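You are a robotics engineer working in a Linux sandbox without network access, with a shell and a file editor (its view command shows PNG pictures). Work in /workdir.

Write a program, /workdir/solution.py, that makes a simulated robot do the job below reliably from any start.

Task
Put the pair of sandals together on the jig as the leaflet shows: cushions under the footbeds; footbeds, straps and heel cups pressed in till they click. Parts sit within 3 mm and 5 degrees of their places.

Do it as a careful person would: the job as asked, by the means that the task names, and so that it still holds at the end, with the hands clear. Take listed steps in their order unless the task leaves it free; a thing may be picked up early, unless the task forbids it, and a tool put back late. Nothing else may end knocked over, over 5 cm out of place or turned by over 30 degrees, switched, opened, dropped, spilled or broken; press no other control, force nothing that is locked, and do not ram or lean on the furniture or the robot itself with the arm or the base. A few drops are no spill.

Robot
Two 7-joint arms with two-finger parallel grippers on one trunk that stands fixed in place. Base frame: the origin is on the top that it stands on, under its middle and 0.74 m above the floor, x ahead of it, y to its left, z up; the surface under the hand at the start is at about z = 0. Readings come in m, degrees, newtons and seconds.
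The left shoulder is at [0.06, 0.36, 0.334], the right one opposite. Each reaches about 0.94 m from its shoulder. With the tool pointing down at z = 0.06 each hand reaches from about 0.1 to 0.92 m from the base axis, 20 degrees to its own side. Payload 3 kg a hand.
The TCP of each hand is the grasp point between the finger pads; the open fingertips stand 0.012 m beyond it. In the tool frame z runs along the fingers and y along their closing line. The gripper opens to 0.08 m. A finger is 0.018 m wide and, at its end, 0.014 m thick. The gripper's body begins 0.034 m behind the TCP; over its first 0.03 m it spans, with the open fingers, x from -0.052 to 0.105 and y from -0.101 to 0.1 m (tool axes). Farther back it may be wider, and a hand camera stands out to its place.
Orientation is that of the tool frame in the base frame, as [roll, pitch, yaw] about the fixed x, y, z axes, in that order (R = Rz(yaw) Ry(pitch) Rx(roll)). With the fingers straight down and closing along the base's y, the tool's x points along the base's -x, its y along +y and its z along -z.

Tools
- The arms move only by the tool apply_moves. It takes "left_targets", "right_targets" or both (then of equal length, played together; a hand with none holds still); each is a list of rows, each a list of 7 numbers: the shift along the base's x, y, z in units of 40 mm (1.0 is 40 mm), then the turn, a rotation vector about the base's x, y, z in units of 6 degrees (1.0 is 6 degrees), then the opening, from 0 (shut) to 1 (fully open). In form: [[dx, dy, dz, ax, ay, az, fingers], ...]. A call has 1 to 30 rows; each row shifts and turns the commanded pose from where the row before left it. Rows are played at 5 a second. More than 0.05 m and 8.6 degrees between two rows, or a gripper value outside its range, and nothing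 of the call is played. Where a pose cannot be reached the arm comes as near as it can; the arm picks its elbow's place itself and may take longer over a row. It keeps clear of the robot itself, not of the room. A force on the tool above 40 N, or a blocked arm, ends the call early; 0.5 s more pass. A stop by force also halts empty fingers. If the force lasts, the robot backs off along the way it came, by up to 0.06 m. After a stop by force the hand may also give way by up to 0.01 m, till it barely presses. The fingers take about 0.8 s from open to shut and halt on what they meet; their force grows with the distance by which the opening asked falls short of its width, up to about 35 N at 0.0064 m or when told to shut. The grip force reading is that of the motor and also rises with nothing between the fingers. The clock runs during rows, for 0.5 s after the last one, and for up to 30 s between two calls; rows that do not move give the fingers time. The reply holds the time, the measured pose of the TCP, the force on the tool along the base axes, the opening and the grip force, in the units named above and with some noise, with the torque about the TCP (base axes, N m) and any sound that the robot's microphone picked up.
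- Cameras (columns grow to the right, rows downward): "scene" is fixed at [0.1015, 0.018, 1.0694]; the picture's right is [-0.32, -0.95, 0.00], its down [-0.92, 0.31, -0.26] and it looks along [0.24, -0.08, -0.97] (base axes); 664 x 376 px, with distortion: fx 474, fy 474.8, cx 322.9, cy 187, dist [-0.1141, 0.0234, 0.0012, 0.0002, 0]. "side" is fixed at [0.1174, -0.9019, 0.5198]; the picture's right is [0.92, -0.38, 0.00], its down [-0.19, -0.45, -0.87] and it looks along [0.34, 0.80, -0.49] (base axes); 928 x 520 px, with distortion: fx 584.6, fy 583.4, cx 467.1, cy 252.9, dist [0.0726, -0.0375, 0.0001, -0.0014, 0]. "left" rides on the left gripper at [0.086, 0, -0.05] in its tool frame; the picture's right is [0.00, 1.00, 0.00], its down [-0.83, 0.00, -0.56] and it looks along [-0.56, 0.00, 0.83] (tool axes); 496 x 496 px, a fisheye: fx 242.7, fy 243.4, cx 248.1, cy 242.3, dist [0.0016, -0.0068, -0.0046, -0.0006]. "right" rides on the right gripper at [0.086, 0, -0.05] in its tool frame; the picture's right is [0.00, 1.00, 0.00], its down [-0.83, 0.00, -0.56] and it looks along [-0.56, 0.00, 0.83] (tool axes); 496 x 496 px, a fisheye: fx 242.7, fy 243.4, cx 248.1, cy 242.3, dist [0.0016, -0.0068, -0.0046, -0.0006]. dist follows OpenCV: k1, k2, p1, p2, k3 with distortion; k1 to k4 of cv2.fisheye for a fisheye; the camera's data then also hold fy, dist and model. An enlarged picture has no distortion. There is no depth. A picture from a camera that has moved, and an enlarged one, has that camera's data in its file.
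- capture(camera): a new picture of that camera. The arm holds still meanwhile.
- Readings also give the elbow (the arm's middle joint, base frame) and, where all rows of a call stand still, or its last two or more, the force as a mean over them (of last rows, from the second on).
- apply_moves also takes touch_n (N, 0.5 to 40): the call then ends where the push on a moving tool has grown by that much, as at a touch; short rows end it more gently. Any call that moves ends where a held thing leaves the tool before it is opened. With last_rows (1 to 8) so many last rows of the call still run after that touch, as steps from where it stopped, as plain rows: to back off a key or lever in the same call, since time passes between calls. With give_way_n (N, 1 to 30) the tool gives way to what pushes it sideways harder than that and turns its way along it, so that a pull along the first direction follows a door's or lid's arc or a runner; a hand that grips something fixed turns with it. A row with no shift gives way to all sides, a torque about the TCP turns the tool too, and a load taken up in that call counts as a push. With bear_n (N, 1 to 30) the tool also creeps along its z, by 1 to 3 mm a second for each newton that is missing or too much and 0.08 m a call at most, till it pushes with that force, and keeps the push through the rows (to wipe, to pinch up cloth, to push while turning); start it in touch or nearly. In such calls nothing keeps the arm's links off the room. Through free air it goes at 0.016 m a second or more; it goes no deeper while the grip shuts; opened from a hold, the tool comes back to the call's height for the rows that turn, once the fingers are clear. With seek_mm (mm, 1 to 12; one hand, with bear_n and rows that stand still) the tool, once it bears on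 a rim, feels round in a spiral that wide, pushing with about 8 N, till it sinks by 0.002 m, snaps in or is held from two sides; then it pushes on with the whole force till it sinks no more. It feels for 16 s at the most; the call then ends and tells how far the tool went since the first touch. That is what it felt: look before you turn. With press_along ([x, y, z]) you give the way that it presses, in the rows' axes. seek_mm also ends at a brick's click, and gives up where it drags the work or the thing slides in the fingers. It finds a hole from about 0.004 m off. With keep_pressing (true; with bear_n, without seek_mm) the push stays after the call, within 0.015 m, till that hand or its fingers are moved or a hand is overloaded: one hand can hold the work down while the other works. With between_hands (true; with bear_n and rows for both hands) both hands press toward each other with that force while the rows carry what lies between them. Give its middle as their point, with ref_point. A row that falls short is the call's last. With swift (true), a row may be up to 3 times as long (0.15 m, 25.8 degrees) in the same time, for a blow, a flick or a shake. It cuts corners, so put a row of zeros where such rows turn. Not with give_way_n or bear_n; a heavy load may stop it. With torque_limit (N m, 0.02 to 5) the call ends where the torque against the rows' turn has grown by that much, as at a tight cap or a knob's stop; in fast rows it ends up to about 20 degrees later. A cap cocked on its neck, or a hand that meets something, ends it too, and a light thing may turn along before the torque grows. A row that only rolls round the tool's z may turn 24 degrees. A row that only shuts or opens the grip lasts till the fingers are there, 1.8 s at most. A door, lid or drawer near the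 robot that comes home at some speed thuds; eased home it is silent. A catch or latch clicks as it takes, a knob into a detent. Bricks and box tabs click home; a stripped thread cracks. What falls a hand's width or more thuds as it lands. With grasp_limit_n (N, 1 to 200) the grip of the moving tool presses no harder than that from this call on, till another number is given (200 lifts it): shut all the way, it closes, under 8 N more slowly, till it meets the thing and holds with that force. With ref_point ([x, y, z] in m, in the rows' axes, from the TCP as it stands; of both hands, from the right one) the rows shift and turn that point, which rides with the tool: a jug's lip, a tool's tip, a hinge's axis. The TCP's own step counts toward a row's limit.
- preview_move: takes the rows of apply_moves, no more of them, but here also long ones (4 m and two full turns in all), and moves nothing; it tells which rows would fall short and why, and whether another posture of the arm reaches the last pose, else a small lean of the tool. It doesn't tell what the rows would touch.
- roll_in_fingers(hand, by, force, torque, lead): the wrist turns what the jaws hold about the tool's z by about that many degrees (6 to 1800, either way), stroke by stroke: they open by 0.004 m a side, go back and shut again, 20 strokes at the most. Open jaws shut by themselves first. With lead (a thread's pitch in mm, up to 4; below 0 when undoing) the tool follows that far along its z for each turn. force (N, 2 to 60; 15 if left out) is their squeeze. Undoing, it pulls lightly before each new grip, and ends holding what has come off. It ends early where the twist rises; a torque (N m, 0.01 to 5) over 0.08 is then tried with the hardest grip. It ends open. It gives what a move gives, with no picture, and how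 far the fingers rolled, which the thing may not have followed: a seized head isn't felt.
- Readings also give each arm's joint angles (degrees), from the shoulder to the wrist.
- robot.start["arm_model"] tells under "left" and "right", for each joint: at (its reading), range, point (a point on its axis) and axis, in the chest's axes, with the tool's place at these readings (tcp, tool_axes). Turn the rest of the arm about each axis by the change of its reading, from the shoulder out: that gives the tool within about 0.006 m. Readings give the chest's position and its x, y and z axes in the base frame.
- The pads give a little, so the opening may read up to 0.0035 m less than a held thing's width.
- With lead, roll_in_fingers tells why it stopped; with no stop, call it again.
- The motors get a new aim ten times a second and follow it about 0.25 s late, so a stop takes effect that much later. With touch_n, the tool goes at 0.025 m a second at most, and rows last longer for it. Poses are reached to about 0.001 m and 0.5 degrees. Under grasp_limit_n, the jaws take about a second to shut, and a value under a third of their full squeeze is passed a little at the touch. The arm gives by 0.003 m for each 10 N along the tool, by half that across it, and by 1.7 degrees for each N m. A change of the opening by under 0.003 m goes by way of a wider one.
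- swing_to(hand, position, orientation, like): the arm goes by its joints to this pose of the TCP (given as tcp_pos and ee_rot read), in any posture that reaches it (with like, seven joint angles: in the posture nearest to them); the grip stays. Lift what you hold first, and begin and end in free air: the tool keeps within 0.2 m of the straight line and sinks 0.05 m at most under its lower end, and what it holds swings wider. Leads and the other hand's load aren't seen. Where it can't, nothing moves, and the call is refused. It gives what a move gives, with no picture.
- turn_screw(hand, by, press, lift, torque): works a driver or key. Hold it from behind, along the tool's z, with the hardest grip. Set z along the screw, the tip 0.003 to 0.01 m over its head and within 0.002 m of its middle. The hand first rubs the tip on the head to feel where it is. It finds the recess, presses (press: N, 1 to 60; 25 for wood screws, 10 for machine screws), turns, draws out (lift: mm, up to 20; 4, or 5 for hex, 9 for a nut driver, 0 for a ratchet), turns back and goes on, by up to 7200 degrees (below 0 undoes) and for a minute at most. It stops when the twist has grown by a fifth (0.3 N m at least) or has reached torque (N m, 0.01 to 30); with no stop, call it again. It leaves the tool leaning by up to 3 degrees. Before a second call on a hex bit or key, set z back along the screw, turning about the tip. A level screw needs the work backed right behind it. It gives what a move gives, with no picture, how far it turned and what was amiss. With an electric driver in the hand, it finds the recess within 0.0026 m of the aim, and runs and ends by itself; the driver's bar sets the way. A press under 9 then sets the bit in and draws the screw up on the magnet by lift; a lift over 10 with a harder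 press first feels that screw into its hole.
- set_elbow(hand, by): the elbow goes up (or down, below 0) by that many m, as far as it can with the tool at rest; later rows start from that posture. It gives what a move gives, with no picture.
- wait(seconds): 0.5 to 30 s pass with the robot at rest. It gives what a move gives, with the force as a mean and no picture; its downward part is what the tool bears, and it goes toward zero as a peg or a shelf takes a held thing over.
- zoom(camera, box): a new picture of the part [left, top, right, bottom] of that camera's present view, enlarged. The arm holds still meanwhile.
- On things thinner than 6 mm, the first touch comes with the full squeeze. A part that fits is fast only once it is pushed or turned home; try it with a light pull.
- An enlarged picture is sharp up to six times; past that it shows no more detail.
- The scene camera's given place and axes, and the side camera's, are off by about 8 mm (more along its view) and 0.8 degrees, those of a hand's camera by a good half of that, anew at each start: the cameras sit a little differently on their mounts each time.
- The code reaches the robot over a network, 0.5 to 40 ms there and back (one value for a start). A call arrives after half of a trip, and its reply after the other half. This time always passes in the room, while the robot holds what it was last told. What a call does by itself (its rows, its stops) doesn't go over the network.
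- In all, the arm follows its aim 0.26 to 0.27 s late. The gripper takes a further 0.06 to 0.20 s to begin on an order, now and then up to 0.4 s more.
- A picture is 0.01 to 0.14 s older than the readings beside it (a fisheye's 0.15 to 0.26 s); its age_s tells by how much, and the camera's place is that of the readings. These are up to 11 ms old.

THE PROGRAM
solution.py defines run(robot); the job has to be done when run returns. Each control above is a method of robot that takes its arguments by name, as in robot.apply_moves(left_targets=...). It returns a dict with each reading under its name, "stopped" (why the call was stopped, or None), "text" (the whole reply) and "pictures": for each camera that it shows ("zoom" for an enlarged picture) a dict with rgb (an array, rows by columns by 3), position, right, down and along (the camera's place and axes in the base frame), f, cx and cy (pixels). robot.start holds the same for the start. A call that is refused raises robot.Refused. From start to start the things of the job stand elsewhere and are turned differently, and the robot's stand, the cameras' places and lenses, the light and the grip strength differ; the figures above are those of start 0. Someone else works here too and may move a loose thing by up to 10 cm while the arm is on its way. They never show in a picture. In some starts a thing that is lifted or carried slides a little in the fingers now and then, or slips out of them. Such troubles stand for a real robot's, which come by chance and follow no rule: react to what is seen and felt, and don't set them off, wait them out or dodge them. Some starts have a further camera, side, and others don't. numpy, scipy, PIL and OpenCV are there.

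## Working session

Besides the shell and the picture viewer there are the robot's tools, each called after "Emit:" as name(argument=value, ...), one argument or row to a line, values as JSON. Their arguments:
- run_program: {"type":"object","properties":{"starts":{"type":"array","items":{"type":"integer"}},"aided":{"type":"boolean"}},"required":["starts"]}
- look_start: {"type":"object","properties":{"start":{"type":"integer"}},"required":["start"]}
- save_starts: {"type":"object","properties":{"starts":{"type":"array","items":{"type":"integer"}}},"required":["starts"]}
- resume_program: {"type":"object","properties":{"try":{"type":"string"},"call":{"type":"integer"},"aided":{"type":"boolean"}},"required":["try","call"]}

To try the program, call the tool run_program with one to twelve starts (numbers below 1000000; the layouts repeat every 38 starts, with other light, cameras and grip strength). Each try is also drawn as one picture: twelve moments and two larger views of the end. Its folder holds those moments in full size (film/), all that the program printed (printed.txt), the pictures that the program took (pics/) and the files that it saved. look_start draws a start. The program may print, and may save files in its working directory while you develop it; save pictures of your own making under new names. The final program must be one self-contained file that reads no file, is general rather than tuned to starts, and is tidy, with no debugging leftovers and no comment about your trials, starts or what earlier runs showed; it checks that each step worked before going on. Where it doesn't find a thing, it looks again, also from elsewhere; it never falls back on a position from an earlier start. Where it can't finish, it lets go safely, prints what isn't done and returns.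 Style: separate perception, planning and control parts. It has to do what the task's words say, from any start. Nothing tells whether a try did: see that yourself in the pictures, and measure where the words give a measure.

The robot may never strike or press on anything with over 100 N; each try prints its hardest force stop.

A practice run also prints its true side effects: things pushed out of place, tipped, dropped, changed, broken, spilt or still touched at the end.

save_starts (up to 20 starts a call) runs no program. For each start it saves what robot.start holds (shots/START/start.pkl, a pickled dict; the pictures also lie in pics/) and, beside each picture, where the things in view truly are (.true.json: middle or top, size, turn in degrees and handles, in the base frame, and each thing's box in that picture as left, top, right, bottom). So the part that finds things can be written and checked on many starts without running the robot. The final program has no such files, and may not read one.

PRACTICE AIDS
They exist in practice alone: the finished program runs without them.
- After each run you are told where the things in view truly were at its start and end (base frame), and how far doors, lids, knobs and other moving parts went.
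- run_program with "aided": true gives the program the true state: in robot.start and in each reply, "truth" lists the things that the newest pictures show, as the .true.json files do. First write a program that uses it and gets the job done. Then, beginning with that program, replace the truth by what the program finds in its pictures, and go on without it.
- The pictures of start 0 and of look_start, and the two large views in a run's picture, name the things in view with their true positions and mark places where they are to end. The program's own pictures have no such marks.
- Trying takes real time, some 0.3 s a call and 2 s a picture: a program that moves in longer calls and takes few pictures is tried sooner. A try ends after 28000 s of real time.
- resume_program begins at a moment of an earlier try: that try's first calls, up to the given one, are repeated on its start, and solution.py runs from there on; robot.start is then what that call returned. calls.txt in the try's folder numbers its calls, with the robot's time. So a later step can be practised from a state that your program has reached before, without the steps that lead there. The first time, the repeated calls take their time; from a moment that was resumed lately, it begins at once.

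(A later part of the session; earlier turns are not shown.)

View /tmp/t237.png

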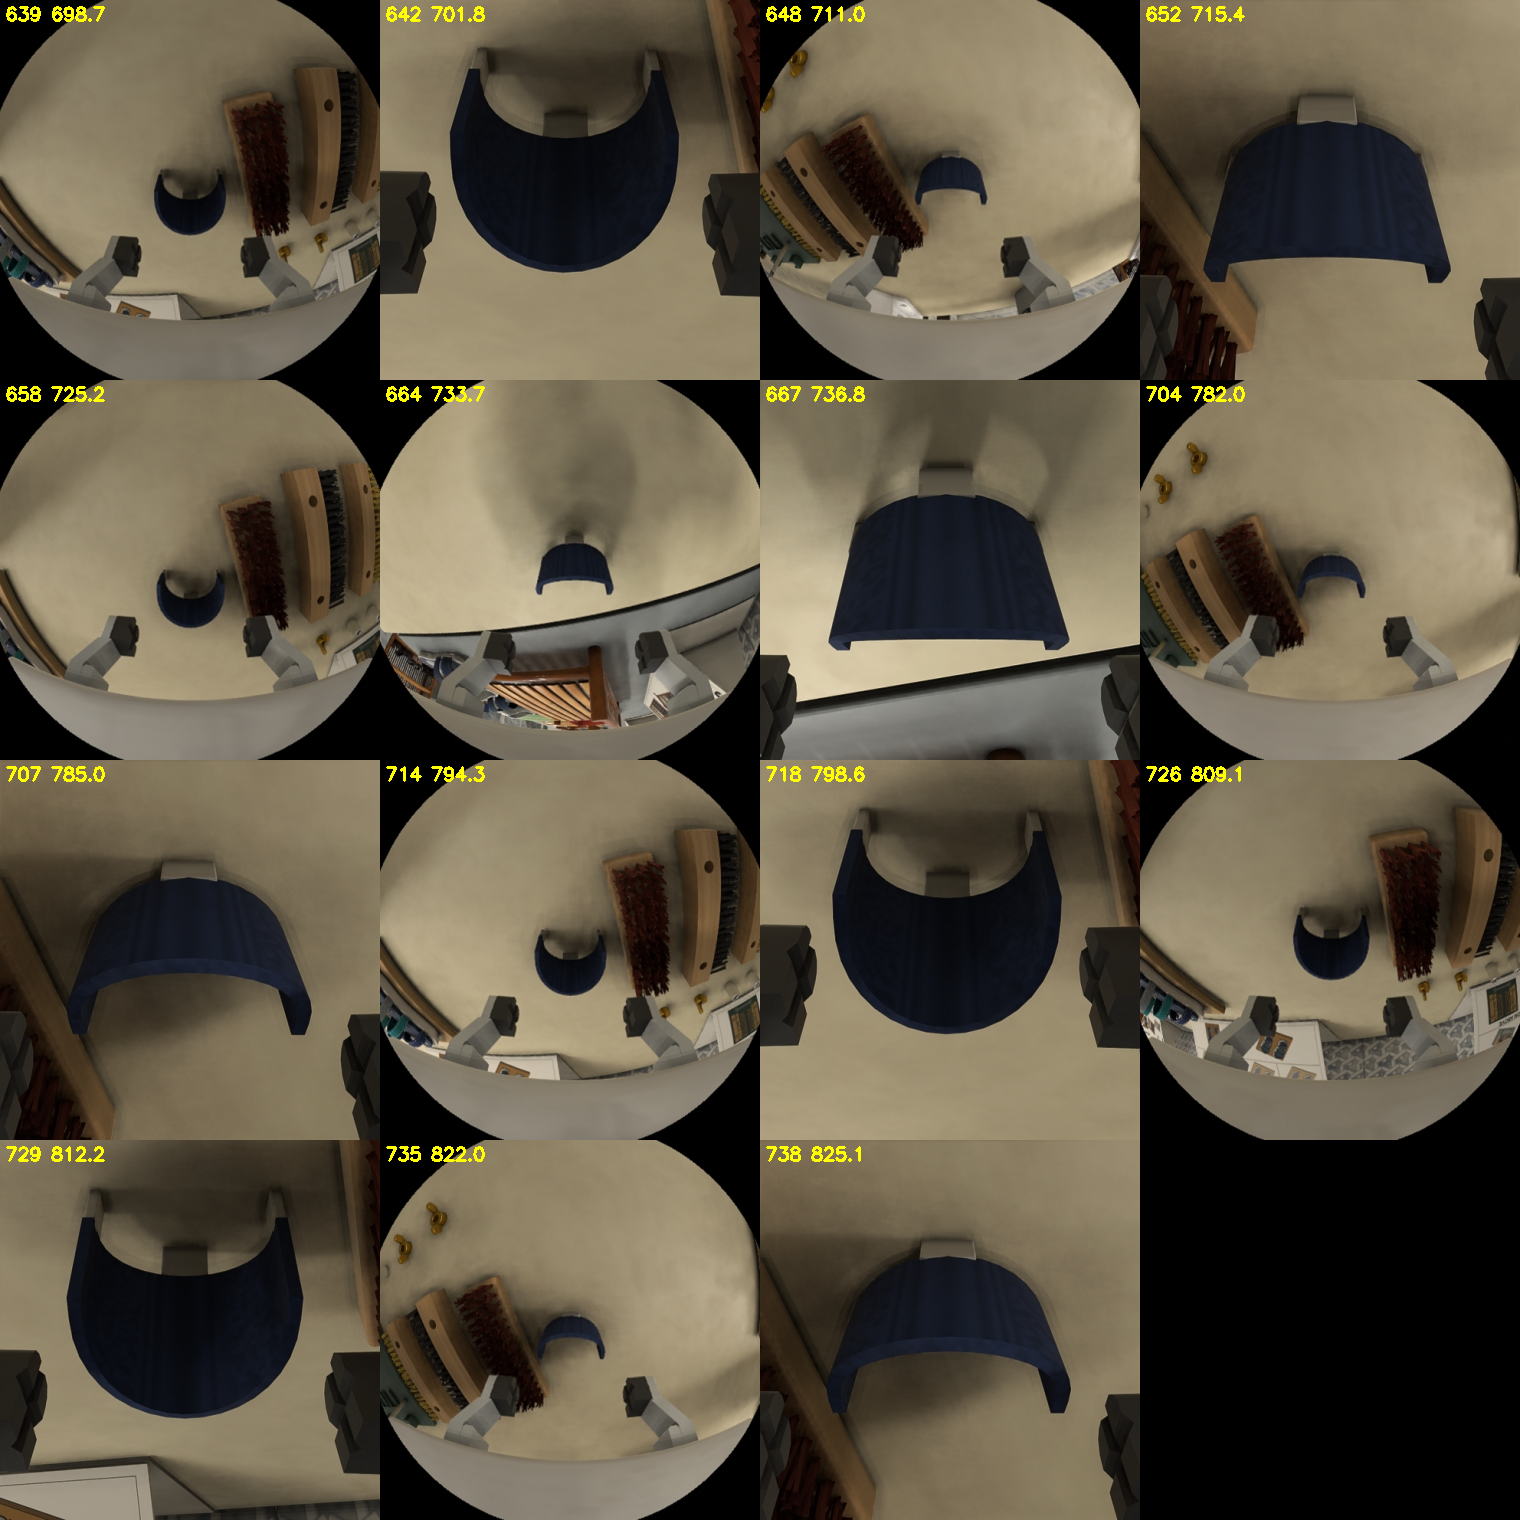

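```bash
cd /workdir; cat dev/src/45_plan.py
```

```text
PARKED = DEG * np.array([0, -25, 0, 100, 0, 105, 0])
# A stop of the hand: the tool's pose, how far the fingers may open there, how far above it the swings begin and end,
# the postures for that upper pose with their costs, and a cost for how cramped and how hidden it is.
Stop = namedtuple("Stop", "tool opening lift postures costs cost")
# A transfer of a part, held by one of its holds, from where it lies to a goal pose.
Transfer = namedtuple("Transfer", "cost hand part hold pick goal")
# A pose in which a part is let go over the origin, and the one in which it then comes to rest.
Landing = namedtuple("Landing", "cost pose rest")
# The same at a place of the table or at a seat, with the hand's stop there.
Berth = namedtuple("Berth", "cost stop pose rest")


def other_hand(hand):
    return HANDS[hand == HANDS[0]]


def cheapest(options):
    return min(filter(None, options), key=lambda option: option.cost, default=None)


def history(part, transfers):
    """Those of some transfers that were tried with a part, or with one of its kind where it lies now."""
    near = part.kind.shape.radius + 0.02
    return [old for old in transfers
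            if old.part is part or old.part.kind is part.kind and length(old.pick.tool[:3, 3] - part.middle) < near]


def repetition(transfer, failed):
    """A cost for taking or putting a part as in transfers that failed."""
    def alike(a, b):
        return length(difference(a, b)[1]) < 0.2

    return sum(3 * (old.hand == transfer.hand and alike(old.pick.tool, transfer.pick.tool))
               + 2 * alike(old.goal, transfer.goal) + (old.hold.point is transfer.hold.point)
               for old in history(transfer.part, failed))


def joined(cost, hand, part, hold, pick, place, goal, failed):
    """The transfer between two stops, with those postures favoured at the first from which the second is near."""
    costs = pick.costs + (place.costs + 0.5 * travel(pick.postures[:, None], place.postures)).min(1)
    transfer = Transfer(cost + pick.cost + place.cost, hand, part, hold, pick._replace(costs=costs), goal)
    return transfer._replace(cost=transfer.cost + costs.min() + repetition(transfer, failed))


def in_fingers(tool, part, hold):
    """A part's pose in the tool frame once the fingers have closed on it, which centres it and squares it up."""
    pose = inverse(tool) @ part.pose
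    point, axis = carry(pose, np.multiply(hold.point, MM)), pose[:3, :3] @ hold.axis
    squaring = unit(np.cross(axis, Y)) * np.arctan(length(np.cross(axis, Y)) / (axis[1] + 1e-12))
    return nudge([*point * (1, 0, 1), *squaring]) @ frame(-point) @ pose


def askew(part, hold, shares):
    """Grasps in which the fingers come in askew or off centre, so that they shift the part as they close.

    Each row of shares, from -1 to 1, tells how far a grasp departs from the hold in each way. Gives their costs,
    by how much they miss what the pads can do, their closing lines, the openings that they need and the tool's poses.
    """
    point = carry(part.pose, np.multiply(hold.point, MM))
    is_round, can_slide = part.kind.turns == ROUND, part.sparse_skin[:, 2].min() < 10 * MM
    most_roll = (9 if point[2] > 20 * MM else 5) / max(hold.width, 16)
    limits = (58 * DEG, 25 * DEG * (not is_round), most_roll, (35 - hold.width / 2) * can_slide,
              hold.width / 3 * is_round, (20 - hold.rise) / 2, np.pi)
    tilt, skew, roll, sweep, ahead, rise, side = (limits * shares).T
    rise, gape = rise + (8 + hold.rise) / 2, np.abs([sweep, skew, roll]).T @ (2, 18, 22)
    axes = turn(2, side) @ hold.axis if is_round else np.outer(np.where(side > 0, 1, -1), hold.axis)
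    axis = axes @ part.pose[:3, :3].T
    down = unit(axis * axis[:, 2:] - Z)
    level = np.stack([np.cross(axis, down), axis, down], -1) @ turn(2, skew) @ turn(0, roll)
    tools = np.tile(frame(point), (len(shares), 1, 1))
    tools[:, :3, 3] += MM * dot(level, np.c_[ahead, sweep, -rise][:, None])
    tools[:, :3, :3] = level @ turn(1, tilt)
    upper_pad = rise - sweep * np.sin(roll) + hold.width / 2 * np.abs(np.sin(roll))
    off_tip = upper_pad * np.cos(tilt) - ahead * np.sin(tilt) - 12.4
    off_flank = np.abs(upper_pad * np.sin(tilt) + ahead * np.cos(tilt)) - 9
    misses = [off_tip, off_flank, hold.width + gape - 73, 20 * (np.abs(axis[:, 2]) - 0.7)]
    costs = hold.cost + np.abs([skew, roll, sweep, ahead, rise, (off_tip + 2).clip(0)]).T @ (5, 8, 0.1, 0.5, 0.3, 1)
    push_height = tools[:, 2, 3] / MM - (sweep + np.sign(sweep) * hold.width / 2) * tools[:, 2, 1] - 12.4
    toppling = 0.12 * (np.abs(sweep) - 8).clip(0) * (push_height - 11).clip(0, 10)
    return costs + toppling, np.clip(misses, 0, None).sum(0), axes, (hold.width + gape) * MM, tools


def overhangs(part, tool, opening, leeway):
    """Whether a hand that rises from a pose would catch on a part."""
    skin = carry(inverse(tool), part.skin[::2])
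    boxes = hand_boxes(opening) + [[leeway], [-leeway]]
    boxes[:len(PALM_BOXES), 1, 2] += max(0, 2.5 * MM - 1.5 * leeway)
    return any(np.less(*crossing(skin, skin - 0.2 * tool[2, :3], *box)).any() for box in boxes[::-1])


def landings(kind, in_hand):
    """Ways to let go of a held part on the table, so that it lies in one of its rests or tips into it from a lean."""
    for index, rest in enumerate(rests(kind)):
        axis = unit(np.cross(Z, rest[:3, :3] @ in_hand[2, :3]))
        rotations = Rotation.from_rotvec(np.outer(np.arange(100) * DEG, axis)).as_matrix() @ rest[:3, :3]
        heights = ((kind.shape.centroid - kind.shape.edges[:, 0]) @ rotations[:, 2].T).max(0)
        crest = np.argmax(np.append(heights, 0) < np.maximum.accumulate(np.append(heights, 0)) - 0.05 * MM)
        for degrees in range(int(0.55 * crest) + 1):
            pose = resting(kind, rotations[degrees])
            tool = pose @ inverse(in_hand)
            palm, hand = (carry(tool, skin)[:, 2].min() for skin in (PALM_SKIN, Pilot.HAND_SKIN))
            fall = max(0, 4 * MM - palm, 1.5 * MM - hand)
            if fall < (2 if kind.undersides else 5) * MM and lean(tool) > np.pi - Planner.STEEPEST:
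                yield Landing(20 * bool(index) + 6 * degrees / crest + 2 * (1 + tool[2, 2]), raised(pose, fall), rest)
                break


class Planner:
    """Plans where a hand takes, puts and looks at things, with the other arm parked and some things left out."""
    TILTS = DEG * np.array([0, 14, -14, 23, -23, 28, -28, 32, -32, 40, -40, 46, -46, 50, -50, 54, -54, 58, -58])
    SPARES = ((14 * MM, 0), (10 * MM, 0.3), (7 * MM, 1.5))
    STEEPEST = 66 * DEG
    PALM_CORNERS, FINGER_CORNERS = (np.concatenate([box_skin(*box, 0.045) for box in boxes])
                                    for boxes in (PALM_BOXES, FINGER_BOXES))

    def __init__(self, chains, scene, *left_out):
        self.chains, self.scene, self.things = chains, scene, scene.others(*left_out)
        self.terrain = Terrain(scene.points(*left_out))
        self.pilots = {hand: Pilot(chains[hand], self.terrain, chains[other_hand(hand)], PARKED) for hand in HANDS}
        self.foot_gap, self._entries = self.pilots[HANDS[0]].foot_gap, {}

    @cached_property
    def trimmed_terrain(self):
        """The terrain with nothing to spare, for grasps in tight corners."""
        return Terrain(np.concatenate([trimmed(self.scene.obstacles), *(thing.skin for thing in self.things)]))

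    def room(self, tool, part, hold, leeway=0):
        """The opening with which the hand fits around a part, and a cost for how tight that is, or None."""
        palm, width, leeway = carry(tool, PALM_SKIN), hold.width * MM, leeway + 0.7 * MM * bool(hold.gape)
        terrain = self.trimmed_terrain if hold.gape else self.terrain
        if lean(tool) < np.pi - self.STEEPEST or terrain.headroom(palm, 4 * MM).min() < 2.5 * MM - leeway:
            return None
        foot_gap = self.foot_gap(carry(tool, Pilot.HAND_SKIN)).min()
        for spare, cost in self.SPARES if foot_gap > MM - 3 * leeway else ():
            opening = min(width + hold.gape * MM + spare, WIDEST)
            fingers = carry(tool, np.concatenate([*map(finger_skin, np.linspace(width + 5 * MM, opening, 3))]))
            is_clear = terrain.headroom(fingers, 2 * MM).min() > MM - leeway
            if is_clear and not overhangs(part, tool, opening, leeway):
                tight = [self.terrain.headroom(palm, margin * MM).min() < 4 * MM for margin in (8, 12, 18)]
                return opening, cost + 0.5 * sum(tight) + 4 * max(0, 1 - foot_gap / (8 * MM))
        return None

    def stop(self, hand, tool, part, hold, leeway=0):
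        """How a hand gets to a pose at which it holds a part; None where it can't."""
        room = self.room(tool, part, hold, leeway)
        if room is None:
            return None
        skin, hand_skin = part.sparse_skin, carry(tool, Pilot.HAND_SKIN)
        depth = max(skin[:, 2].max() - hand_skin[:, 2].min(),
                    -self.terrain.headroom(np.r_[skin, hand_skin], 18 * MM).min())
        lift = np.clip(depth + 26 * MM, 0.05, 0.14)
        key = (hand, *np.round(tool[:3, 3] / 0.004), *np.round(tool[:3, :2].ravel(), 1))
        if key not in self._entries:
            self._entries[key] = self.pilots[hand].entry(tool, raised(tool, lift))
        postures, costs = self._entries[key]
        if not len(postures):
            return None
        hidden = 1 - in_sight(skin + 15 * MM * Z, carry(tool, CAMERA_MOUNT[:3, 3]) + 15 * MM * Z, self.things).mean()
        return Stop(tool, room[0], lift, postures, costs, room[1] + 2 * hidden)

    def grasps(self, part, holds):
        """Ways to take a part, the easiest first: a cost, the hold and the tool poses that fit, from the deepest on."""
        bearings = turn(2, 2 * np.pi * np.arange(ROUND) / ROUND)
        options = [(hold.cost + 4.5 * abs(tilt), hold, tilt) for hold in holds for tilt in self.TILTS]
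        for cost, hold, tilt in sorted(options, key=lambda option: option[0]):
            point = carry(part.pose, np.multiply(hold.point, MM))
            rises = MM * np.arange(hold.rise, min(11.6 / np.cos(tilt), 9 / abs(np.sin(tilt) + 1e-9)), 0.7)
            axes = bearings @ hold.axis if part.kind.turns == ROUND else [hold.axis, -hold.axis]
            for axis in axes @ part.pose[:3, :3].T:
                if abs(axis[2]) < 0.7:
                    down = unit(axis * axis[2] - Z)
                    rotation = np.transpose([np.cross(axis, down), axis, down]) @ turn(1, tilt)
                    tools = [frame(point - rise * down, rotation) for rise in rises]
                    yield cost + 2 * abs(axis[2]), hold, filter(partial(self.room, part=part, hold=hold), tools)

    def awkward_grasps(self, part):
        """Grasps for a part in a tight corner, found by varying its holds at random till the hand has room."""
        random, found = np.random.default_rng(0), []
        for hold in part.kind.holds:
            shares, least = random.uniform(-1, 1, (1200 // len(part.kind.holds), 7)), np.inf
            for spread in np.geomspace(0.5, 0.02, 100):
                steps = random.normal(0, spread, shares.shape) * (random.random(shares.shape) < 0.5)
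                trials = np.clip(shares + steps, -1, 1)
                rating = self.rate_askew(*askew(part, hold, trials))
                shares, least = np.where((rating < least)[:, None], trials, shares), np.minimum(rating, least)
            for cost, off_pad, axis, opening, tool in zip(*askew(part, hold, shares)):
                varied = hold._replace(axis=axis, gape=opening / MM - hold.width)
                if not off_pad and (room := self.room(tool, part, varied)):
                    found.append((cost + room[1] + 3 * (1 + tool[2, 2]), varied, [tool]))
        return sorted(found, key=lambda grasp: grasp[0])[:200]

    def rate_askew(self, costs, off_pad, _, openings, tools):
        """A cost for each of many grasps, made up mostly of by how much the hand lacks room."""
        finger = self.FINGER_CORNERS + Y * (openings[:, None, None] + 8 * MM) / 2
        for points, beside, above in ((self.PALM_CORNERS, 8, 2.6), (np.hstack([finger, finger * (1, -1, 1)]), 2, 0.5)):
            points = points @ tools[:, :3, :3].transpose(0, 2, 1) + tools[:, None, :3, 3]
            headroom = self.trimmed_terrain.headroom(points, beside * MM)
            gaps = np.array([headroom / MM - above, self.foot_gap(points) / MM - 1])
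            least = gaps.min(2)
            costs = costs + (4 * (-least).clip(0) + 0.3 * (4 - least).clip(0)).sum(0) + (gaps < 0).sum((0, 2))
        return costs + 10 * off_pad

    def to_seat(self, part, seat, failed):
        """The easiest transfer of a part to its seat, unlike those that failed; None if there is none."""
        best, kind = None, part.kind
        goals = [Thing(kind, pose) for pose in twins(kind, raised(seat, kind.drop * MM))]
        moves = [goal.pose @ inverse(part.pose) for goal in goals]
        for cost, hold, tools in self.grasps(part, [hold for hold in kind.holds if hold.cost < FLIMSY]):
            if best and cost + 1.5 > best.cost:
                continue
            tool = next((tool for tool in tools
                         if any(self.room(move @ tool, goal, hold) for move, goal in zip(moves, goals))), None)
            for hand in HANDS if tool is not None else ():
                pick = self.stop(hand, tool, part, hold)
                if pick is None or (best and cost + pick.cost + pick.costs.min() + 1 > best.cost):
                    continue
                for move, goal in zip(moves, goals):
                    if place := self.stop(hand, move @ tool, goal, hold):
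                        slant = 3 * (1 + place.tool[2, 2])
                        best = cheapest([best, joined(cost + slant, hand, part, hold, pick, place, goal.pose, failed)])
        return best

    def seating(self, hand, load, goal):
        """How a hand puts a part, as it now sits in the fingers, at a goal pose or one that looks the same, or None."""
        for pose in twins(load.part.kind, goal):
            above = Thing(load.part.kind, raised(pose, 2 * MM))
            if stop := self.stop(hand, above.pose @ inverse(load.pose), above, load.hold, leeway=MM):
                return Berth(stop.cost, stop, pose, raised(pose, -above.kind.drop * MM))
        return None

    def pressing(self, hand, part):
        """How a hand sets its shut fingertips on a part's crown; None where it can't."""
        for rotation in turn(2, [0, np.pi]) @ DOWN:
            tool = part.pose @ frame(np.multiply(part.kind.crown, MM) + FINGERTIP * Z, rotation)
            postures, costs = self.pilots[hand].entry(tool, raised(tool, 0.08))
            if len(postures):
                return Stop(tool, 0, 0.08, postures, costs, 0)
        return None

    def jogging(self, hand, part, seat):
        """How a hand sets its fingers around a seat, one of them beside where a part hangs on its rim, or None."""
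        above, aside = Thing(part.kind, raised(seat, part.kind.drop * MM)), unit((part.middle - seat[:3, 3])[:2])
        stops = (self.stop(hand, tool, above, hold) for _, hold, tools in self.grasps(above, part.kind.holds[:1])
                 for tool in islice(tools, 1) if abs(tool[:2, 1] @ aside) > 0.75)
        return cheapest(islice(filter(None, stops), 6))

    def relay(self, part, failed):
        """The easiest transfer of a part to a free place elsewhere, upright if that can be; None if there is none."""
        usual = self.grasps(part, part.kind.holds) if len(history(part, failed)) % 4 < 3 else ()
        return self.relay_by(usual, part, failed) or self.relay_by(self.awkward_grasps(part), part, failed)

    def relay_by(self, grasps, part, failed):
        options = []
        for cost, hold, tools in grasps:
            for tool in islice(tools, 1):
                if landing := cheapest(landings(part.kind, in_fingers(tool, part, hold))):
                    options.append((cost + landing.cost, hold, tool))
        best, spots = None, [spot for spot in self.free_spots if length(spot - part.middle) > 0.13]
        for (cost, hold, tool), hand in product(sorted(options, key=lambda option: option[0]), HANDS):
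            if best and cost + 1.5 > best.cost:
                break
            pick, in_hand = self.stop(hand, tool, part, hold), in_fingers(tool, part, hold)
            if pick and (berth := self.berth(hand, part.kind, hold, in_hand, spots, pick.postures)):
                best = cheapest([best, joined(cost, hand, part, hold, pick, berth.stop, berth.pose, failed)])
        return best

    @cached_property
    def bare(self):
        return cKDTree(self.scene.bare)

    @cached_property
    def free_spots(self):
        """Some spots of bare table, those first that are well clear of all else, near the jig and in easy reach."""
        jig = self.scene.all_of(JIG)[0].middle
        spots = lattice(np.arange(0.16, 0.62, 0.02), jig[1] + np.arange(-0.5, 0.5, 0.02), [0])
        spots = spots[(self.bare.query(spots)[0] < 5 * MM) & (self.terrain.headroom(spots, 0.03) == 0)]
        strain = np.min([np.abs(length((spots - chain.shoulder)[:, :2]) - 0.48) + 0.3 * length(jig - chain.shoulder)
                         for chain in self.chains.values()], axis=0)
        crowd = sum(np.sqrt(-self.terrain.headroom(spots, margin).clip(-0.3)) for margin in (0.06, 0.09, 0.12, 0.18))
        return spread_out(spots[np.argsort(strain + 0.3 * length(spots - jig) + 0.5 * crowd)], 0.05, 20)

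    def berth(self, hand, kind, hold, in_hand, spots, postures, seat=None):
        """How a hand, coming from some postures, can let go of a part at the first of some spots that will do, or None.

        If it can be, the part is turned so that it can be taken from there to a seat.
        """
        for landing, spot in product(sorted(landings(kind, in_hand), key=lambda option: option.cost), spots):
            options = []
            for place in [frame(spot, rotation) for rotation in turn(2, np.arange(12) * 30 * DEG)]:
                pose, rest = place @ landing.pose, place @ landing.rest
                shadow = Thing(kind, rest).sparse_skin * (1, 1, 0)
                bare = self.bare.query(shadow + 15 * MM * unit(shadow - spot))[0] < 8 * MM
                if bare.mean() > 0.95 and self.terrain.headroom(shadow, 18 * MM).min() == 0:
                    if stop := self.stop(hand, pose @ inverse(in_hand), Thing(kind, pose), hold):
                        costs = stop.costs + 0.5 * travel(postures[:, None], stop.postures)
                        options.append(Berth(stop.cost + costs.min(), stop, pose, rest))
            for option in sorted(options, key=lambda option: option.cost):
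                if seat is None or self.to_seat(Thing(kind, option.rest), seat, ()):
                    return option
            if options:
                return cheapest(options)
        return None

    def clearance(self, part, failed):
        """A relay of a loose neighbour that keeps the hands from a part; None if that wouldn't help."""
        def distance(other):
            return cKDTree(other.sparse_skin).query(part.middle)[0]

        neighbours = sorted((other for other in self.scene.loose(*KINDS) if other is not part), key=distance)[:4]
        for count in range(1, len(neighbours) + 1):
            if Planner(self.chains, self.scene, part, *neighbours[:count]).relay(part, ()):
                relays = (Planner(self.chains, self.scene, other).relay(other, failed)
                          for other in neighbours[count - 1::-1])
                return next(filter(None, relays), None)
        return None

    def outlook(self, hand, point, distance, earlier=()):
        """Postures, with their costs, from which a hand's camera sees a point, unlike the earlier tool poses."""
        def traits(tool):
            lens = carry(tool, CAMERA_MOUNT[:3, 3])
            return np.r_[tool[:3, 0], 2 * unit(point - lens) @ tool[:3, :3], 2 * unit(point - lens)]

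        options, pilot, known = [], self.pilots[hand], [traits(tool) for tool in earlier]
        for bearing, slant, yaw, pitch in DEG * lattice(range(0, 360, 45), (10, 25, 38), range(0, 360, 45), (0, 25)):
            sight, rotation = turn(2, bearing) @ turn(1, slant) @ Z, turn(2, yaw) @ DOWN @ turn(1, pitch)
            tool = frame(point + distance * sight - rotation @ CAMERA_MOUNT[:3, 3], rotation)
            aside, below, _ = -sight @ rotation @ CAMERA_MOUNT[:3, :3]
            if np.hypot(aside, below + 0.2) < 0.36:
                novelty = min((length(traits(tool) - other) for other in known), default=0)
                options.append((abs(slant - 25 * DEG) + 0.3 * pitch - novelty, tool, sight))
        found = []
        for cost, tool, sight in sorted(options, key=lambda option: option[0]):
            ray = point + np.linspace(0.1, distance, 12)[:, None] * sight
            if min(self.terrain.headroom(carry(tool, Pilot.HAND_SKIN), 0.03).min() - 0.03,
                   self.terrain.headroom(ray, 18 * MM).min()) > 0:
                postures, costs = pilot.rated_postures(tool)
                if len(postures) and pilot.foot_gap(ray * (1, 1, 0)).min() > -0.04:
                    found.append((postures, costs + 3 * cost))
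            if len(found) == 6:
                break
        return tuple(map(np.concatenate, zip(*found))) or (np.zeros((0, 7)), np.zeros(0))

    def station(self, hand, y):
        """Postures, with their costs, from which a hand's camera looks down on a strip of the table."""
        rotation = turn(2, -np.sign(self.pilots[hand].chain.shoulder[1]) * 90 * DEG) @ DOWN @ turn(1, 20 * DEG)
        return self.pilots[hand].rated_postures(frame((0.42, y, 0.5) - rotation @ CAMERA_MOUNT[:3, 3], rotation))
```

```bash
cd /workdir; sed -n '/^class Mover/,$p' dev/src/60_control.py; sed -n '/^class Scene/,/^class Scout/p' dev/src/70_scout.py; grep -n "def finger_skin" -A28 solution.py; grep -n "def heel_cup" -A32 solution.py; cat dev/t_plan.py | head -40
```

```text
class Mover:
    """Moves one arm at a time along planned ways, with the other one parked, and keeps track of what it holds."""

    def __init__(self, robot, scene):
        self.body, self.scene = Body(robot), scene
        self.arms = {hand: Arm(self.body, hand) for hand in HANDS}
        self.chains = {hand: arm.chain for hand, arm in self.arms.items()}
        self.arm, self.load, self.random = self.arms[HANDS[0]], None, np.random.default_rng(0)

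    def planner(self, *left_out):
        return Planner(self.chains, self.scene, *left_out)

    def take_turn(self, hand):
        if hand != self.arm.hand:
            self.park()
            self.arm = self.arms[hand]

    def park(self):
        if travel(self.arm.posture, PARKED) > 0.3:
            self.go(PARKED[None], np.zeros(1))

    def go(self, postures, costs):
        """Swings to the best of some postures that there is a way to."""
        arm, other = self.arm, self.arms[other_hand(self.arm.hand)]
        held = [self.load.part] if self.load else []
        pilot = Pilot(arm.chain, Terrain(self.scene.points(*held)), other.chain, other.posture)
        skin = carry(self.load.pose, held[0].kind.shape.sparse_skin) if held else np.zeros((0, 3))
        costs, direct = costs + 0.25 * travel(postures, arm.posture), True
        for _ in range(4 if len(postures) else 0):
            end = postures[costs.argmin()]
            way = pilot.way(arm.posture, end, skin, self.random, direct)
            try:
                stopped = next(filter(None, map(arm.swing, way or ())), None)
            except Setback:
                way, stopped, direct = None, None, False
            self.check_load()
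            if stopped:
                raise Setback(f"a swing ended early ({stopped})")
            if way:
                return
            costs = costs + 0.7 * (travel(postures, end) < 1)
        if len(postures) and arm.tool[2, 3] < 0.2:
            outward = unit((arm.tool[:3, 3] - min(arm.chain.shoulder, other.chain.shoulder,
                                                  key=lambda shoulder: length(arm.tool[:3, 3] - shoulder))) * (1, 1, 0))
            arm.move(frame(0.005 * outward + 0.05 * Z) @ arm.tool, touch_n=5)
        raise Setback("there is no way to a pose")

    @contextmanager
    def descent(self):
        """Whatever happens within, the hand goes straight up again to the height that it has now."""
        height = self.arm.tool[2, 3]
        try:
            yield
        finally:
            if self.arm.tool[2, 3] < height - 3 * MM:
                self.arm.move(raised(self.arm.tool, height - self.arm.tool[2, 3]))
        self.check_load()

    def check_load(self):
        """Brings the held part's pose up to date, and notices if it has left the fingers."""
        if self.load:
            part, hold, pose = self.load
            part.pose = self.arm.tool @ pose
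            if self.arm.opening < 0.5 * hold.width * MM - 2.5 * MM or self.body.let_slip:
                self.lose_load()

    def lose_load(self):
        part, self.load = self.load.part, None
        self.scene.lose(part)
        raise Setback(f"the {part.kind.name} slipped out of the fingers")


142:def finger_skin(opening):
143-    one = FINGER_SKIN + (0, opening / 2, 0)
144-    return np.concatenate([one, one * (1, -1, 1)])
145-
146-
147-def hand_boxes(opening):
148-    one = FINGER_BOXES + (0, opening / 2, 0)
149-    return np.concatenate([PALM_BOXES, one, np.sort(one * (1, -1, 1), axis=1)])
150-
151-
152-# ======================================================================================================================
153-# Models of the parts, in mm: x points to the toes and z up from the surface that a part stands on
154-# ======================================================================================================================
155-
156-RIGHT_SOLE = [
157-    (-96.9, 0), (-92.6, -15.9), (-80.4, -27.1), (-64.5, -31.9), (-47.8, -32.2), (-31.1, -31.1), (-14.4, -31.7),
158-    (2.1, -34.5), (18.5, -37.7), (35.1, -39.8), (51.8, -39.1), (67.6, -34.1), (80.9, -24), (91, -10.7), (96.8, 4.8),
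159-    (94.3, 21.1), (83.3, 33.4), (67.6, 38.9), (50.9, 40.1), (34.2, 39.4), (17.6, 37.7), (1.2, 34.3), (-14.8, 29.7),
160-    (-23, 28.6), (-31.3, 29.5), (-47.7, 32.5), (-64.4, 32.1), (-80.2, 27), (-92.5, 15.9)]
161-RIGHT_FOOTBED = [
162-    (-86.6, 0), (-83.6, -10.7), (-75.1, -18), (-64.4, -21.2), (-53.2, -22.5), (-41.9, -22.3), (-30.7, -21.6),
163-    (-19.4, -21.8), (-8.2, -22.9), (3, -23.6), (8.7, -23.8), (14, -25.6), (19, -28), (24.5, -29.1), (35.7, -30.3),
164-    (47, -30.1), (58, -27.7), (67.8, -22.3), (76, -14.5), (82.5, -5.4), (86.6, 5.1), (85.6, 16.2), (78.8, 24.9),
165-    (68.4, 29.2), (57.3, 30.8), (46, 30.8), (34.8, 30.3), (23.6, 29.3), (18.1, 27.9), (13.2, 25.2), (7.8, 23.8),
166-    (2.1, 23.7), (-8.8, 21.5), (-19.9, 19.4), (-31.1, 20.1), (-42.2, 22.3), (-53.4, 23), (-64.6, 21.5), (-75.2, 17.9),
167-    (-83.7, 10.7)]
168-STUDS = (-20, 73)
169-POCKETS = ((-58, 14.7), (40, 18.7))
170-SIDE_SLOTS = ((42, 34, 17.4), (0, 26.5, 17.4), (-40, 25.5, 17.4), (-69, 24.5, 11.4))
from rp import *
import time,sys
def scene_for(s):
    st=pickle.load(open(f'/workdir/shots/{s}/start.pkl','rb'))
    chains={h:Chain(st['arm_model'][h],st['chest position']) for h in HANDS}
    sc=Scene(); 
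    for t in truth(s):
        k=tkind(t['name']); p=tpose(t)
        if t['tilt']>5: p=frame((*t['centre'][:2],0),turn(2,t['yaw']*DEG))@rests(k)[1]
        sc.things.append(Thing(k,p))
    j=sc.all_of(JIG)[0].middle
    an=[t.middle[0] for t in sc.all_of(STRAPS[2])]
    x0=max(.535,max(an)+.04) if s!=25 else .5
    P=lattice(np.arange(x0,x0+.15,.003),j[1]+np.arange(-.21,.21,.003)); W=lattice([.76],np.arange(-1,.7,.003),[1.])
    sc.obstacles=np.r_[np.c_[P,(P[:,0]-x0)*1.73],W,lattice(np.arange(-.05,.08,.003),np.arange(-.04,.04,.003),[.1])]
    sc.bare=lattice(np.arange(.1,.66,.005),j[1]+np.arange(-.42,.42,.005),[0])
    return chains,sc
def desc(t):
    i=[h.point is t.hold.point and h.width==t.hold.width for h in t.part.kind.holds].index(True)
    return f"{t.hand[0]}{i or ''}{'~%d'%t.hold.gape if t.hold.gape else ''}{'/%d'%round(180-lean(t.pick.tool)/DEG) if t.pick.tool[2,2]>-.999 else ''}:{t.cost:.0f}"
def fetch(chains,sc,part,seat):
    o=[]
    for _ in range(6):
        P=Planner(chains,sc,part); t=P.to_seat(part,seat,())
        if t: return ''.join(o)+desc(t)
        t=P.relay(part,()) or P.clearance(part,())
        if not t: break
        b=Planner(chains,sc,t.part).berth(t.hand,t.part.kind,t.hold,in_fingers(t.pick.tool,t.part,t.hold),[carry(t.goal,t.part.kind.shape.middle)*(1,1,0)],t.pick.postures)
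        o.append(f"[{'' if t.part is part else t.part.kind.name+' '}{desc(t)}>{b.rest[0,3]:.2f},{b.rest[1,3]:.2f} L{lean(b.pose)/DEG:.0f}/{lean(b.rest)/DEG:.0f} T{180-lean(b.stop.tool)/DEG:.0f}]"); t.part.pose=b.rest
    return ''.join(o)+f'NONE[{part.kind.name} {part.middle[:2]}]'
if __name__=='__main__':
  for s in sys.argv[1:]:
    chains,sc=scene(s) if '_' in s else scene_for(int(s)); t0=time.time(); o=[]
    for kind,side in STEPS:
        base=sc.base_for(kind,side); seat=seat_on(base,kind); parts=sc.loose(kind)
        if not parts: o.append('.'); continue
        part=max(parts,key=lambda p:p.middle[1]); o.append(fetch(chains,sc,part,seat))
        part.pose=seat; part.base=base
    print(s,' '.join(o),round(time.time()-t0),flush=True)
```

```bash
cd /workdir; sed -n 150,790p runs/056_start232/calls.txt | awk '{printf "%s:%s:%s ", $1,int($2),substr($4,1,1)}' | grep -o -E "[0-9]+:[0-9]+:[zc] ([0-9]+:[0-9]+:a ){1,3}[0-9]+:[0-9]+:s"; sed -n '/^class Scene/,/^def /p' solution.py | head -70; sed -n '/^class Terrain/,/^def /p' solution.py | head -40; grep -n "Hold(" solution.py; grep -n "BOXES =" -A6 solution.py; grep -n "FLIMSY =\|FLIMSY, \|UNSURE" solution.py
```

```text
321:421:z 322:423:a 323:424:a 324:428:s
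class Scene:
    """What is known of the table."""

    def __init__(self):
        self.things = []                    # the jig and the parts
        self.lost = []                      # parts that have to be looked for, where they were last
        self.obstacles = np.zeros((0, 3))   # points on all else
        self.bare = np.zeros((0, 3))        # points of the table on which nothing else stands

    def others(self, *things):
        return [thing for thing in self.things if thing not in things]

    def all_of(self, kind):
        return [thing for thing in self.things if thing.kind is kind]

    def loose(self, *kinds):
        return [thing for kind in kinds for thing in self.all_of(kind) if thing.base is None]

    def lacking(self, kind):
        return max(1, sum(wanted is kind for wanted, _ in STEPS)) - len(self.all_of(kind))

    def add(self, thing):
        """Takes a thing in; where there are too many of its kind then, the least convincing one goes."""
        self.things.append(thing)
        if self.lacking(thing.kind) < 0:
            self.things.remove(min(self.loose(thing.kind), key=lambda other: other.merit))

    def lose(self, part):
        self.things = self.others(part)
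        self.lost.append(part)

    def base_for(self, kind, side):
        return self.all_of(JIG if kind is SOLES[side] else SOLES[side])[0]

    def move(self, thing, pose):
        """Gives a thing a new pose; what sits on it goes along."""
        for rider in self.things:
            if rider.base is thing:
                self.move(rider, pose @ inverse(thing.pose) @ rider.pose)
        thing.pose = pose

    def is_cluttered(self, thing):
        """Whether the table is known and hardly any of it is bare around a thing."""
        ring = thing.middle * (1, 1, 0) + turn(2, np.arange(0, 360, 15) * DEG) @ X * (thing.kind.shape.radius + 0.02)
        return len(self.bare) > 0 and (cKDTree(self.bare).query(ring)[0] < 8 * MM).mean() < 0.3

    def skins(self, *left_out):
        return np.concatenate([np.zeros((0, 3))] + [thing.skin for thing in self.others(*left_out)])

    def points(self, *left_out):
        return np.concatenate([self.obstacles, self.skins(*left_out)])


def seat_on(base, kind):
class Terrain:
    """A height map of all that a hand has to keep clear of."""
    CELL = 2 * MM
    CORNER = np.array([-0.3, -1.15])
    SIZE = np.array([650, 1150])

    def __init__(self, points):
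        self.height = np.zeros(self.SIZE, np.float32)
        np.maximum.at(self.height, self.cells(points), points[:, 2])
        self._grown = {}

    @classmethod
    def cells(cls, points):
        index = np.clip(((points[..., :2] - cls.CORNER) / cls.CELL).astype(int), 0, cls.SIZE - 1)
        return index[..., 0], index[..., 1]

    def grown(self, margin):
        if margin not in self._grown:
            cells = round(margin / self.CELL)
            square = round(0.45 * cells)
            height = cv2.dilate(self.height, np.ones((2 * square + 1,) * 2, np.uint8))
            cross = cv2.getStructuringElement(cv2.MORPH_CROSS, (3, 3))
            self._grown[margin] = cv2.dilate(height, cross, iterations=cells - square)
        return self._grown[margin]

    def headroom(self, points, margin):
        """How far each point is above the highest thing within a margin around it."""
        return points[..., 2] - self.grown(margin)[self.cells(points)]


class Chain:
    """The kinematics of one arm, and balls that cover its links."""
    UPPER, BEND, FORE, WRIST, HAND = 0.316, 0.0825, 0.384, 0.088, 0.207
    LINKS = ((2, (0, 0, 0)), (1, (0, 0, 0)), (2, (0, 0, UPPER)), (1, (BEND, 0, 0)), (2, (-BEND, 0, FORE)),
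             (1, (0, 0, 0)), (2, (-WRIST, 0, HAND)))
    # Each ball: the joint that carries it, its place in that joint's frame and its radius, in mm.
    BALLS = np.array([
        (1, 0, 77, 0, 65), (1, 0, -77, 0, 65), (1, 0, 0, 0, 62), (1, 0, 0, 110, 60), (1, 0, 0, 210, 60),
        (3, 0, 50, 0, 62), (3, 0, -50, 0, 62), (3, -82, 0, 90, 60), (3, -82, 0, 180, 58),
        (4, 0, 75, -100, 35), (4, 0, -75, -100, 35), (4, 0, 75, 0, 52), (4, 0, -75, 0, 52), (5, 0, 0, 0, 50),
398:    holds = [Hold((-22, -1.2 * side, 12), Y, 61, 4, 0), Hold((-56, 0, 12), Y, 65, 4, 1.5),
399:             Hold((40, 28, 17), Y, 23.5, 8, 4), Hold((40, -28, 17), Y, 23.5, 8, 4)]
405:    holds = [Hold((-21, -1.1 * side, 5), Y, 42, 9, 0), Hold((42, 0, 5), Y, 61, 9, 2),
406:             Hold((-54, 0, 5), Y, 45.5, 9, 2.5)]
416:    holds = [Hold((0, 0, 6.5), Y, diameter, 9.5, 0), Hold((0, 0, 4.5), Y, diameter, 4, FLIMSY)]
423:    holds = [Hold((0, 0, 18 + height / 8), Y, span, 4.5, 0), Hold((0, 0, 21 + height / 7), Y, span, 4, 2),
424:             Hold((0, 0, 24 + bow * np.sin(high)), Y, span * np.cos(high), 11, 4.5),
425:             Hold((0, 0, height - 3), X, 16, 4, UNSURE)]
426:    holds += [Hold((0, across * (half - 3), 10), X, 16, 4, FLIMSY) for across in (1, -1)]
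429:        holds += [Hold(point, X, 16, 2, FLIMSY), Hold(point, unit(across / half * Y + up / bow * Z), 4, 4, FLIMSY + 1)]
435:    holds = [Hold((-6, 0, 29), Y, 52, 8, 0), Hold((-27, 0, 42), X, 4.5, 3, UNSURE), Hold((-6, 0, 21), Y, 52, 5, FLIMSY)]
438:        holds += [Hold((*place[0], z), axis, 4, 4, FLIMSY + 1) for z in (20, cup_rim(place)[0] - 8)]
124:PALM_BOXES = MM * np.array([
125-    [(-21, -101, -50), (21, 101, -34)],
126-    [(-31, -103, -108), (31, 103, -50)],
127-    [(-53, -19, -82), (-30, 19, -44)],
128-    [(74, -20, -84), (98, 20, -47)],
129-    [(98, -20, -84), (109, 20, -57)],
130-    [(30, -14, -115), (80, 14, -62)],
--
133:FINGER_BOXES = MM * np.array([
134-    [(-9, 0, -5), (9, 15, 12.5)],
135-    [(-10, 1, -14), (10, 21, -5)],
136-    [(-11, 2, -34), (11, 27, -14)],
137-])
138-PALM_SKIN = np.concatenate([box_skin(low, high, 8 * MM) for low, high in PALM_BOXES])
139-FINGER_SKIN = np.concatenate([box_skin(low, high, 3.5 * MM) for low, high in FINGER_BOXES])
369:# At a cost of UNSURE the camera hardly sees how the part hangs, and from FLIMSY on the hold is good for carrying only.
371:UNSURE, FLIMSY = 5.9, 6
425:             Hold((0, 0, height - 3), X, 16, 4, UNSURE)]
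435:    holds = [Hold((-6, 0, 29), Y, 52, 8, 0), Hold((-27, 0, 42), X, 4.5, 3, UNSURE), Hold((-6, 0, 21), Y, 52, 5, FLIMSY)]
2202:            if transfer and (transfer.hold.cost < UNSURE or part in self.relayed):
```

View /workdir/runs/056_start232/film.png

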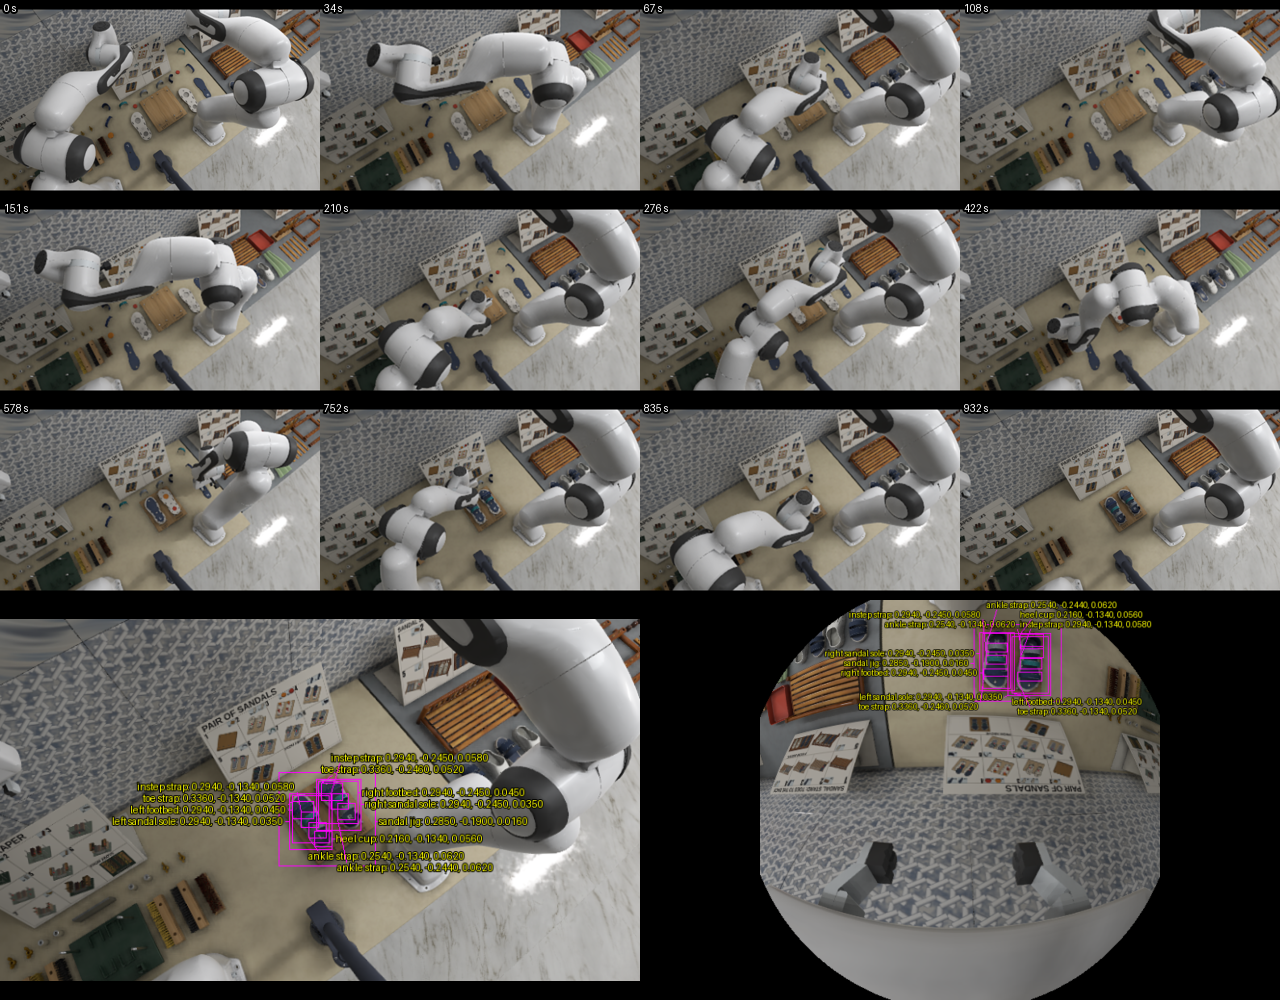

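```bash
cd /workdir/dev; ls; cat src/26_stereo.py; cat rp.py
```

```text
askexp.py
ba.py
bear.py
build.sh
cal0.pkl
cal18.pkl
cock.py
cock2.py
collect.py
data.py
drops.py
ed.py
endtruth.py
exp1.py
exp2.py
exp3.py
exp4.py
final_050.py
final_056.py
geo.py
grasplog.py
holdstat.py
hooks.py
inject.py
jit.py
jit2.py
kin0.py
lib0.py
load.py
mkinject.py
mont.py
outl.pkl
outl.py
plotlay.py
refit.py
resid.py
rp.py
sf.py
smap.py
src
src_026
src_027
src_031
src_032
src_038
src_042
src_043
src_046
src_049
src_055
t1.py
t2.py
t36.py
t_c.py
t_chance.py
t_chance2.py
t_cock.py
t_cock2.py
t_d.py
t_e.py
t_f.py
t_g.py
t_h.py
t_plan.py
t_search.py
t_search2.py
t_sits.py
t_slid.py
t_stereo.py
t_stuck.py
t_x.py
toe.py
truth.py
v_tmp.py
viewlog.py
why.py


def relief(views):
    """Points on all that stands up from the table, from pictures taken a few centimetres apart.

    The pictures are laid on level planes, one height after the other; a point lies where they agree best.
    """
    lens, fine = views[0].pose[:3, 3], 8
    xs, ys = np.arange(-0.16, 1.3, 0.016), lens[1] + np.arange(-0.32, 0.32, 0.016)
    ground = lattice(xs, ys, [0]).reshape(len(xs), len(ys), 3)
    heights = lens[2] - 1 / np.linspace(1 / (lens[2] + 0.02), 1 / (lens[2] - 0.32), 150)

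    def refined(grid):
        return cv2.resize(np.float32(grid), None, fx=fine, fy=fine)

    images = [blurred(view.colours[..., 2], 0.6) for view in views]
    images = [image - blurred(image, 2.5) for image in images]
    costs = []
    for height in heights:
        plane = lens + (ground - lens) * (1 - height / lens[2])
        first, *rest = [cv2.remap(image, refined(view.project(plane)), None, cv2.INTER_LINEAR)
                        for view, image in zip(views, images)]
        costs.append(blurred(sum(np.abs(first - other) for other in rest), 2)[::2, ::2] / len(rest))
    costs, ground = np.array(costs) + 0.003, refined(ground)[::2, ::2]
    height, least = np.float32(heights)[costs.argmin(0)], costs.min(0)
    texture = np.abs(sample(images[0], views[0].project(ground)))
    sure = (least < 0.45 * np.median(costs[::5], axis=0)) & (least < 0.7 * costs[heights < 0.008].min(0))
    sure &= (texture > 0.8 * blurred(texture, 1.5)) & (np.abs(height - cv2.medianBlur(height, 5)) < 0.006)
    points = lens + (ground[sure] - lens) * (1 - height[sure, None] / lens[2])
    points = points[np.all([view.shows(points, 4 * MM) for view in views], axis=0)]
    return points[cKDTree(points).query_ball_point(points, 0.014, return_length=True) > 7]


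def standing(points):
    """Drops specks that hang in the air."""
    if not len(points):
        return points
    cells = ((points - points.min(0)) / 0.015).astype(int)
    filled = np.zeros(cells.max(0) + 1, bool)
    filled[tuple(cells.T)] = True
    lumps = label(filled, np.ones((3, 3, 3)))[0][tuple(cells.T)]
    sizes = np.bincount(lumps)
    return points[((sizes > 250) | (np.bincount(lumps, points[:, 2] < 0.07) > sizes / 3))[lumps]]


def trimmed(points):
    """Draws in the fringe of stray points that makes the sides of things look wider than they are."""
    sides = (points[:, 2] > 0.04) & (points[:, 2] < 0.16)
    return np.concatenate([points[~sides], points[cKDTree(points).query(points[sides], 40)[1]].mean(1)])


def back_wall(points):
    """The wall behind the table, in its whole width and height: at the farthest tall things, or else close by."""
    tall = points[(points[:, 2] > 0.1) & (points[:, 0] > 0.5), 0]
    x = max(0.68, np.percentile(tall, 85) - 0.01) if len(tall) > 100 else 0.68
    return lattice(x + np.arange(0, 0.1, 0.004), np.arange(-1.15, 1.15, 0.004), [2.0])


def bare_table(view, obstacles):
    """Points at which a picture shows the table itself."""
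    ground = lattice(np.arange(0.1, 0.66, 0.005), view.pose[1, 3] + np.arange(-0.2, 0.2, 0.005), [0])
    likeness = view.likeness(TABLE) * ~view.cover(obstacles, 15)
    return ground[view.shows(ground) & (sample(likeness, view.project(ground)) > 0.4)]


from data import *
from mont import mont
import glob
def stream(f):
    out=[]
    with open(f,'rb') as h:
        try:
            while 1: out.append(pickle.load(h))
        except EOFError: return out
def rdir(r): return sorted(glob.glob(f'/workdir/runs/{r}' if '_' in str(r) else f'/workdir/runs/*_start{r}'))[-1]
class Views:
    def __init__(s,r): s.D=stream(rdir(r)+'/views.pkl')
    def __len__(s): return len(s.D)
    def __getitem__(s,no):
        d=dict(s.D[no-1]); v=View.__new__(View); v.__dict__.update(d); v.rgb=cv2.imdecode(d['jpg'],1)[...,::-1].copy(); v.eye=Eye(); v.eye.correction=d['corr']; v.eye.cast=d['cast']; return v
def fits(r): return [None]+stream(rdir(r)+'/fits.pkl')
def scene(r,tag='0'):
    d=pickle.load(open(rdir(r)+f'/scene_{tag}.pkl','rb')); sc=Scene(); sc.things=[Thing(KN[n],p,m) for n,p,m,b in d['things']]
    for t,x in zip(sc.things,d['things']): t.base=None if x[3] is None else sc.things[x[3]]
    if tag[0]=='t': e=pickle.load(open(rdir(r)+'/scene_0.pkl','rb')); d.update(obstacles=e['obstacles'],bare=e['bare'])
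    sc.obstacles=d['obstacles'].astype(float); sc.bare=d['bare'].astype(float)
    return {h:Chain(d['model'][h],d['chest']) for h in HANDS},sc
```

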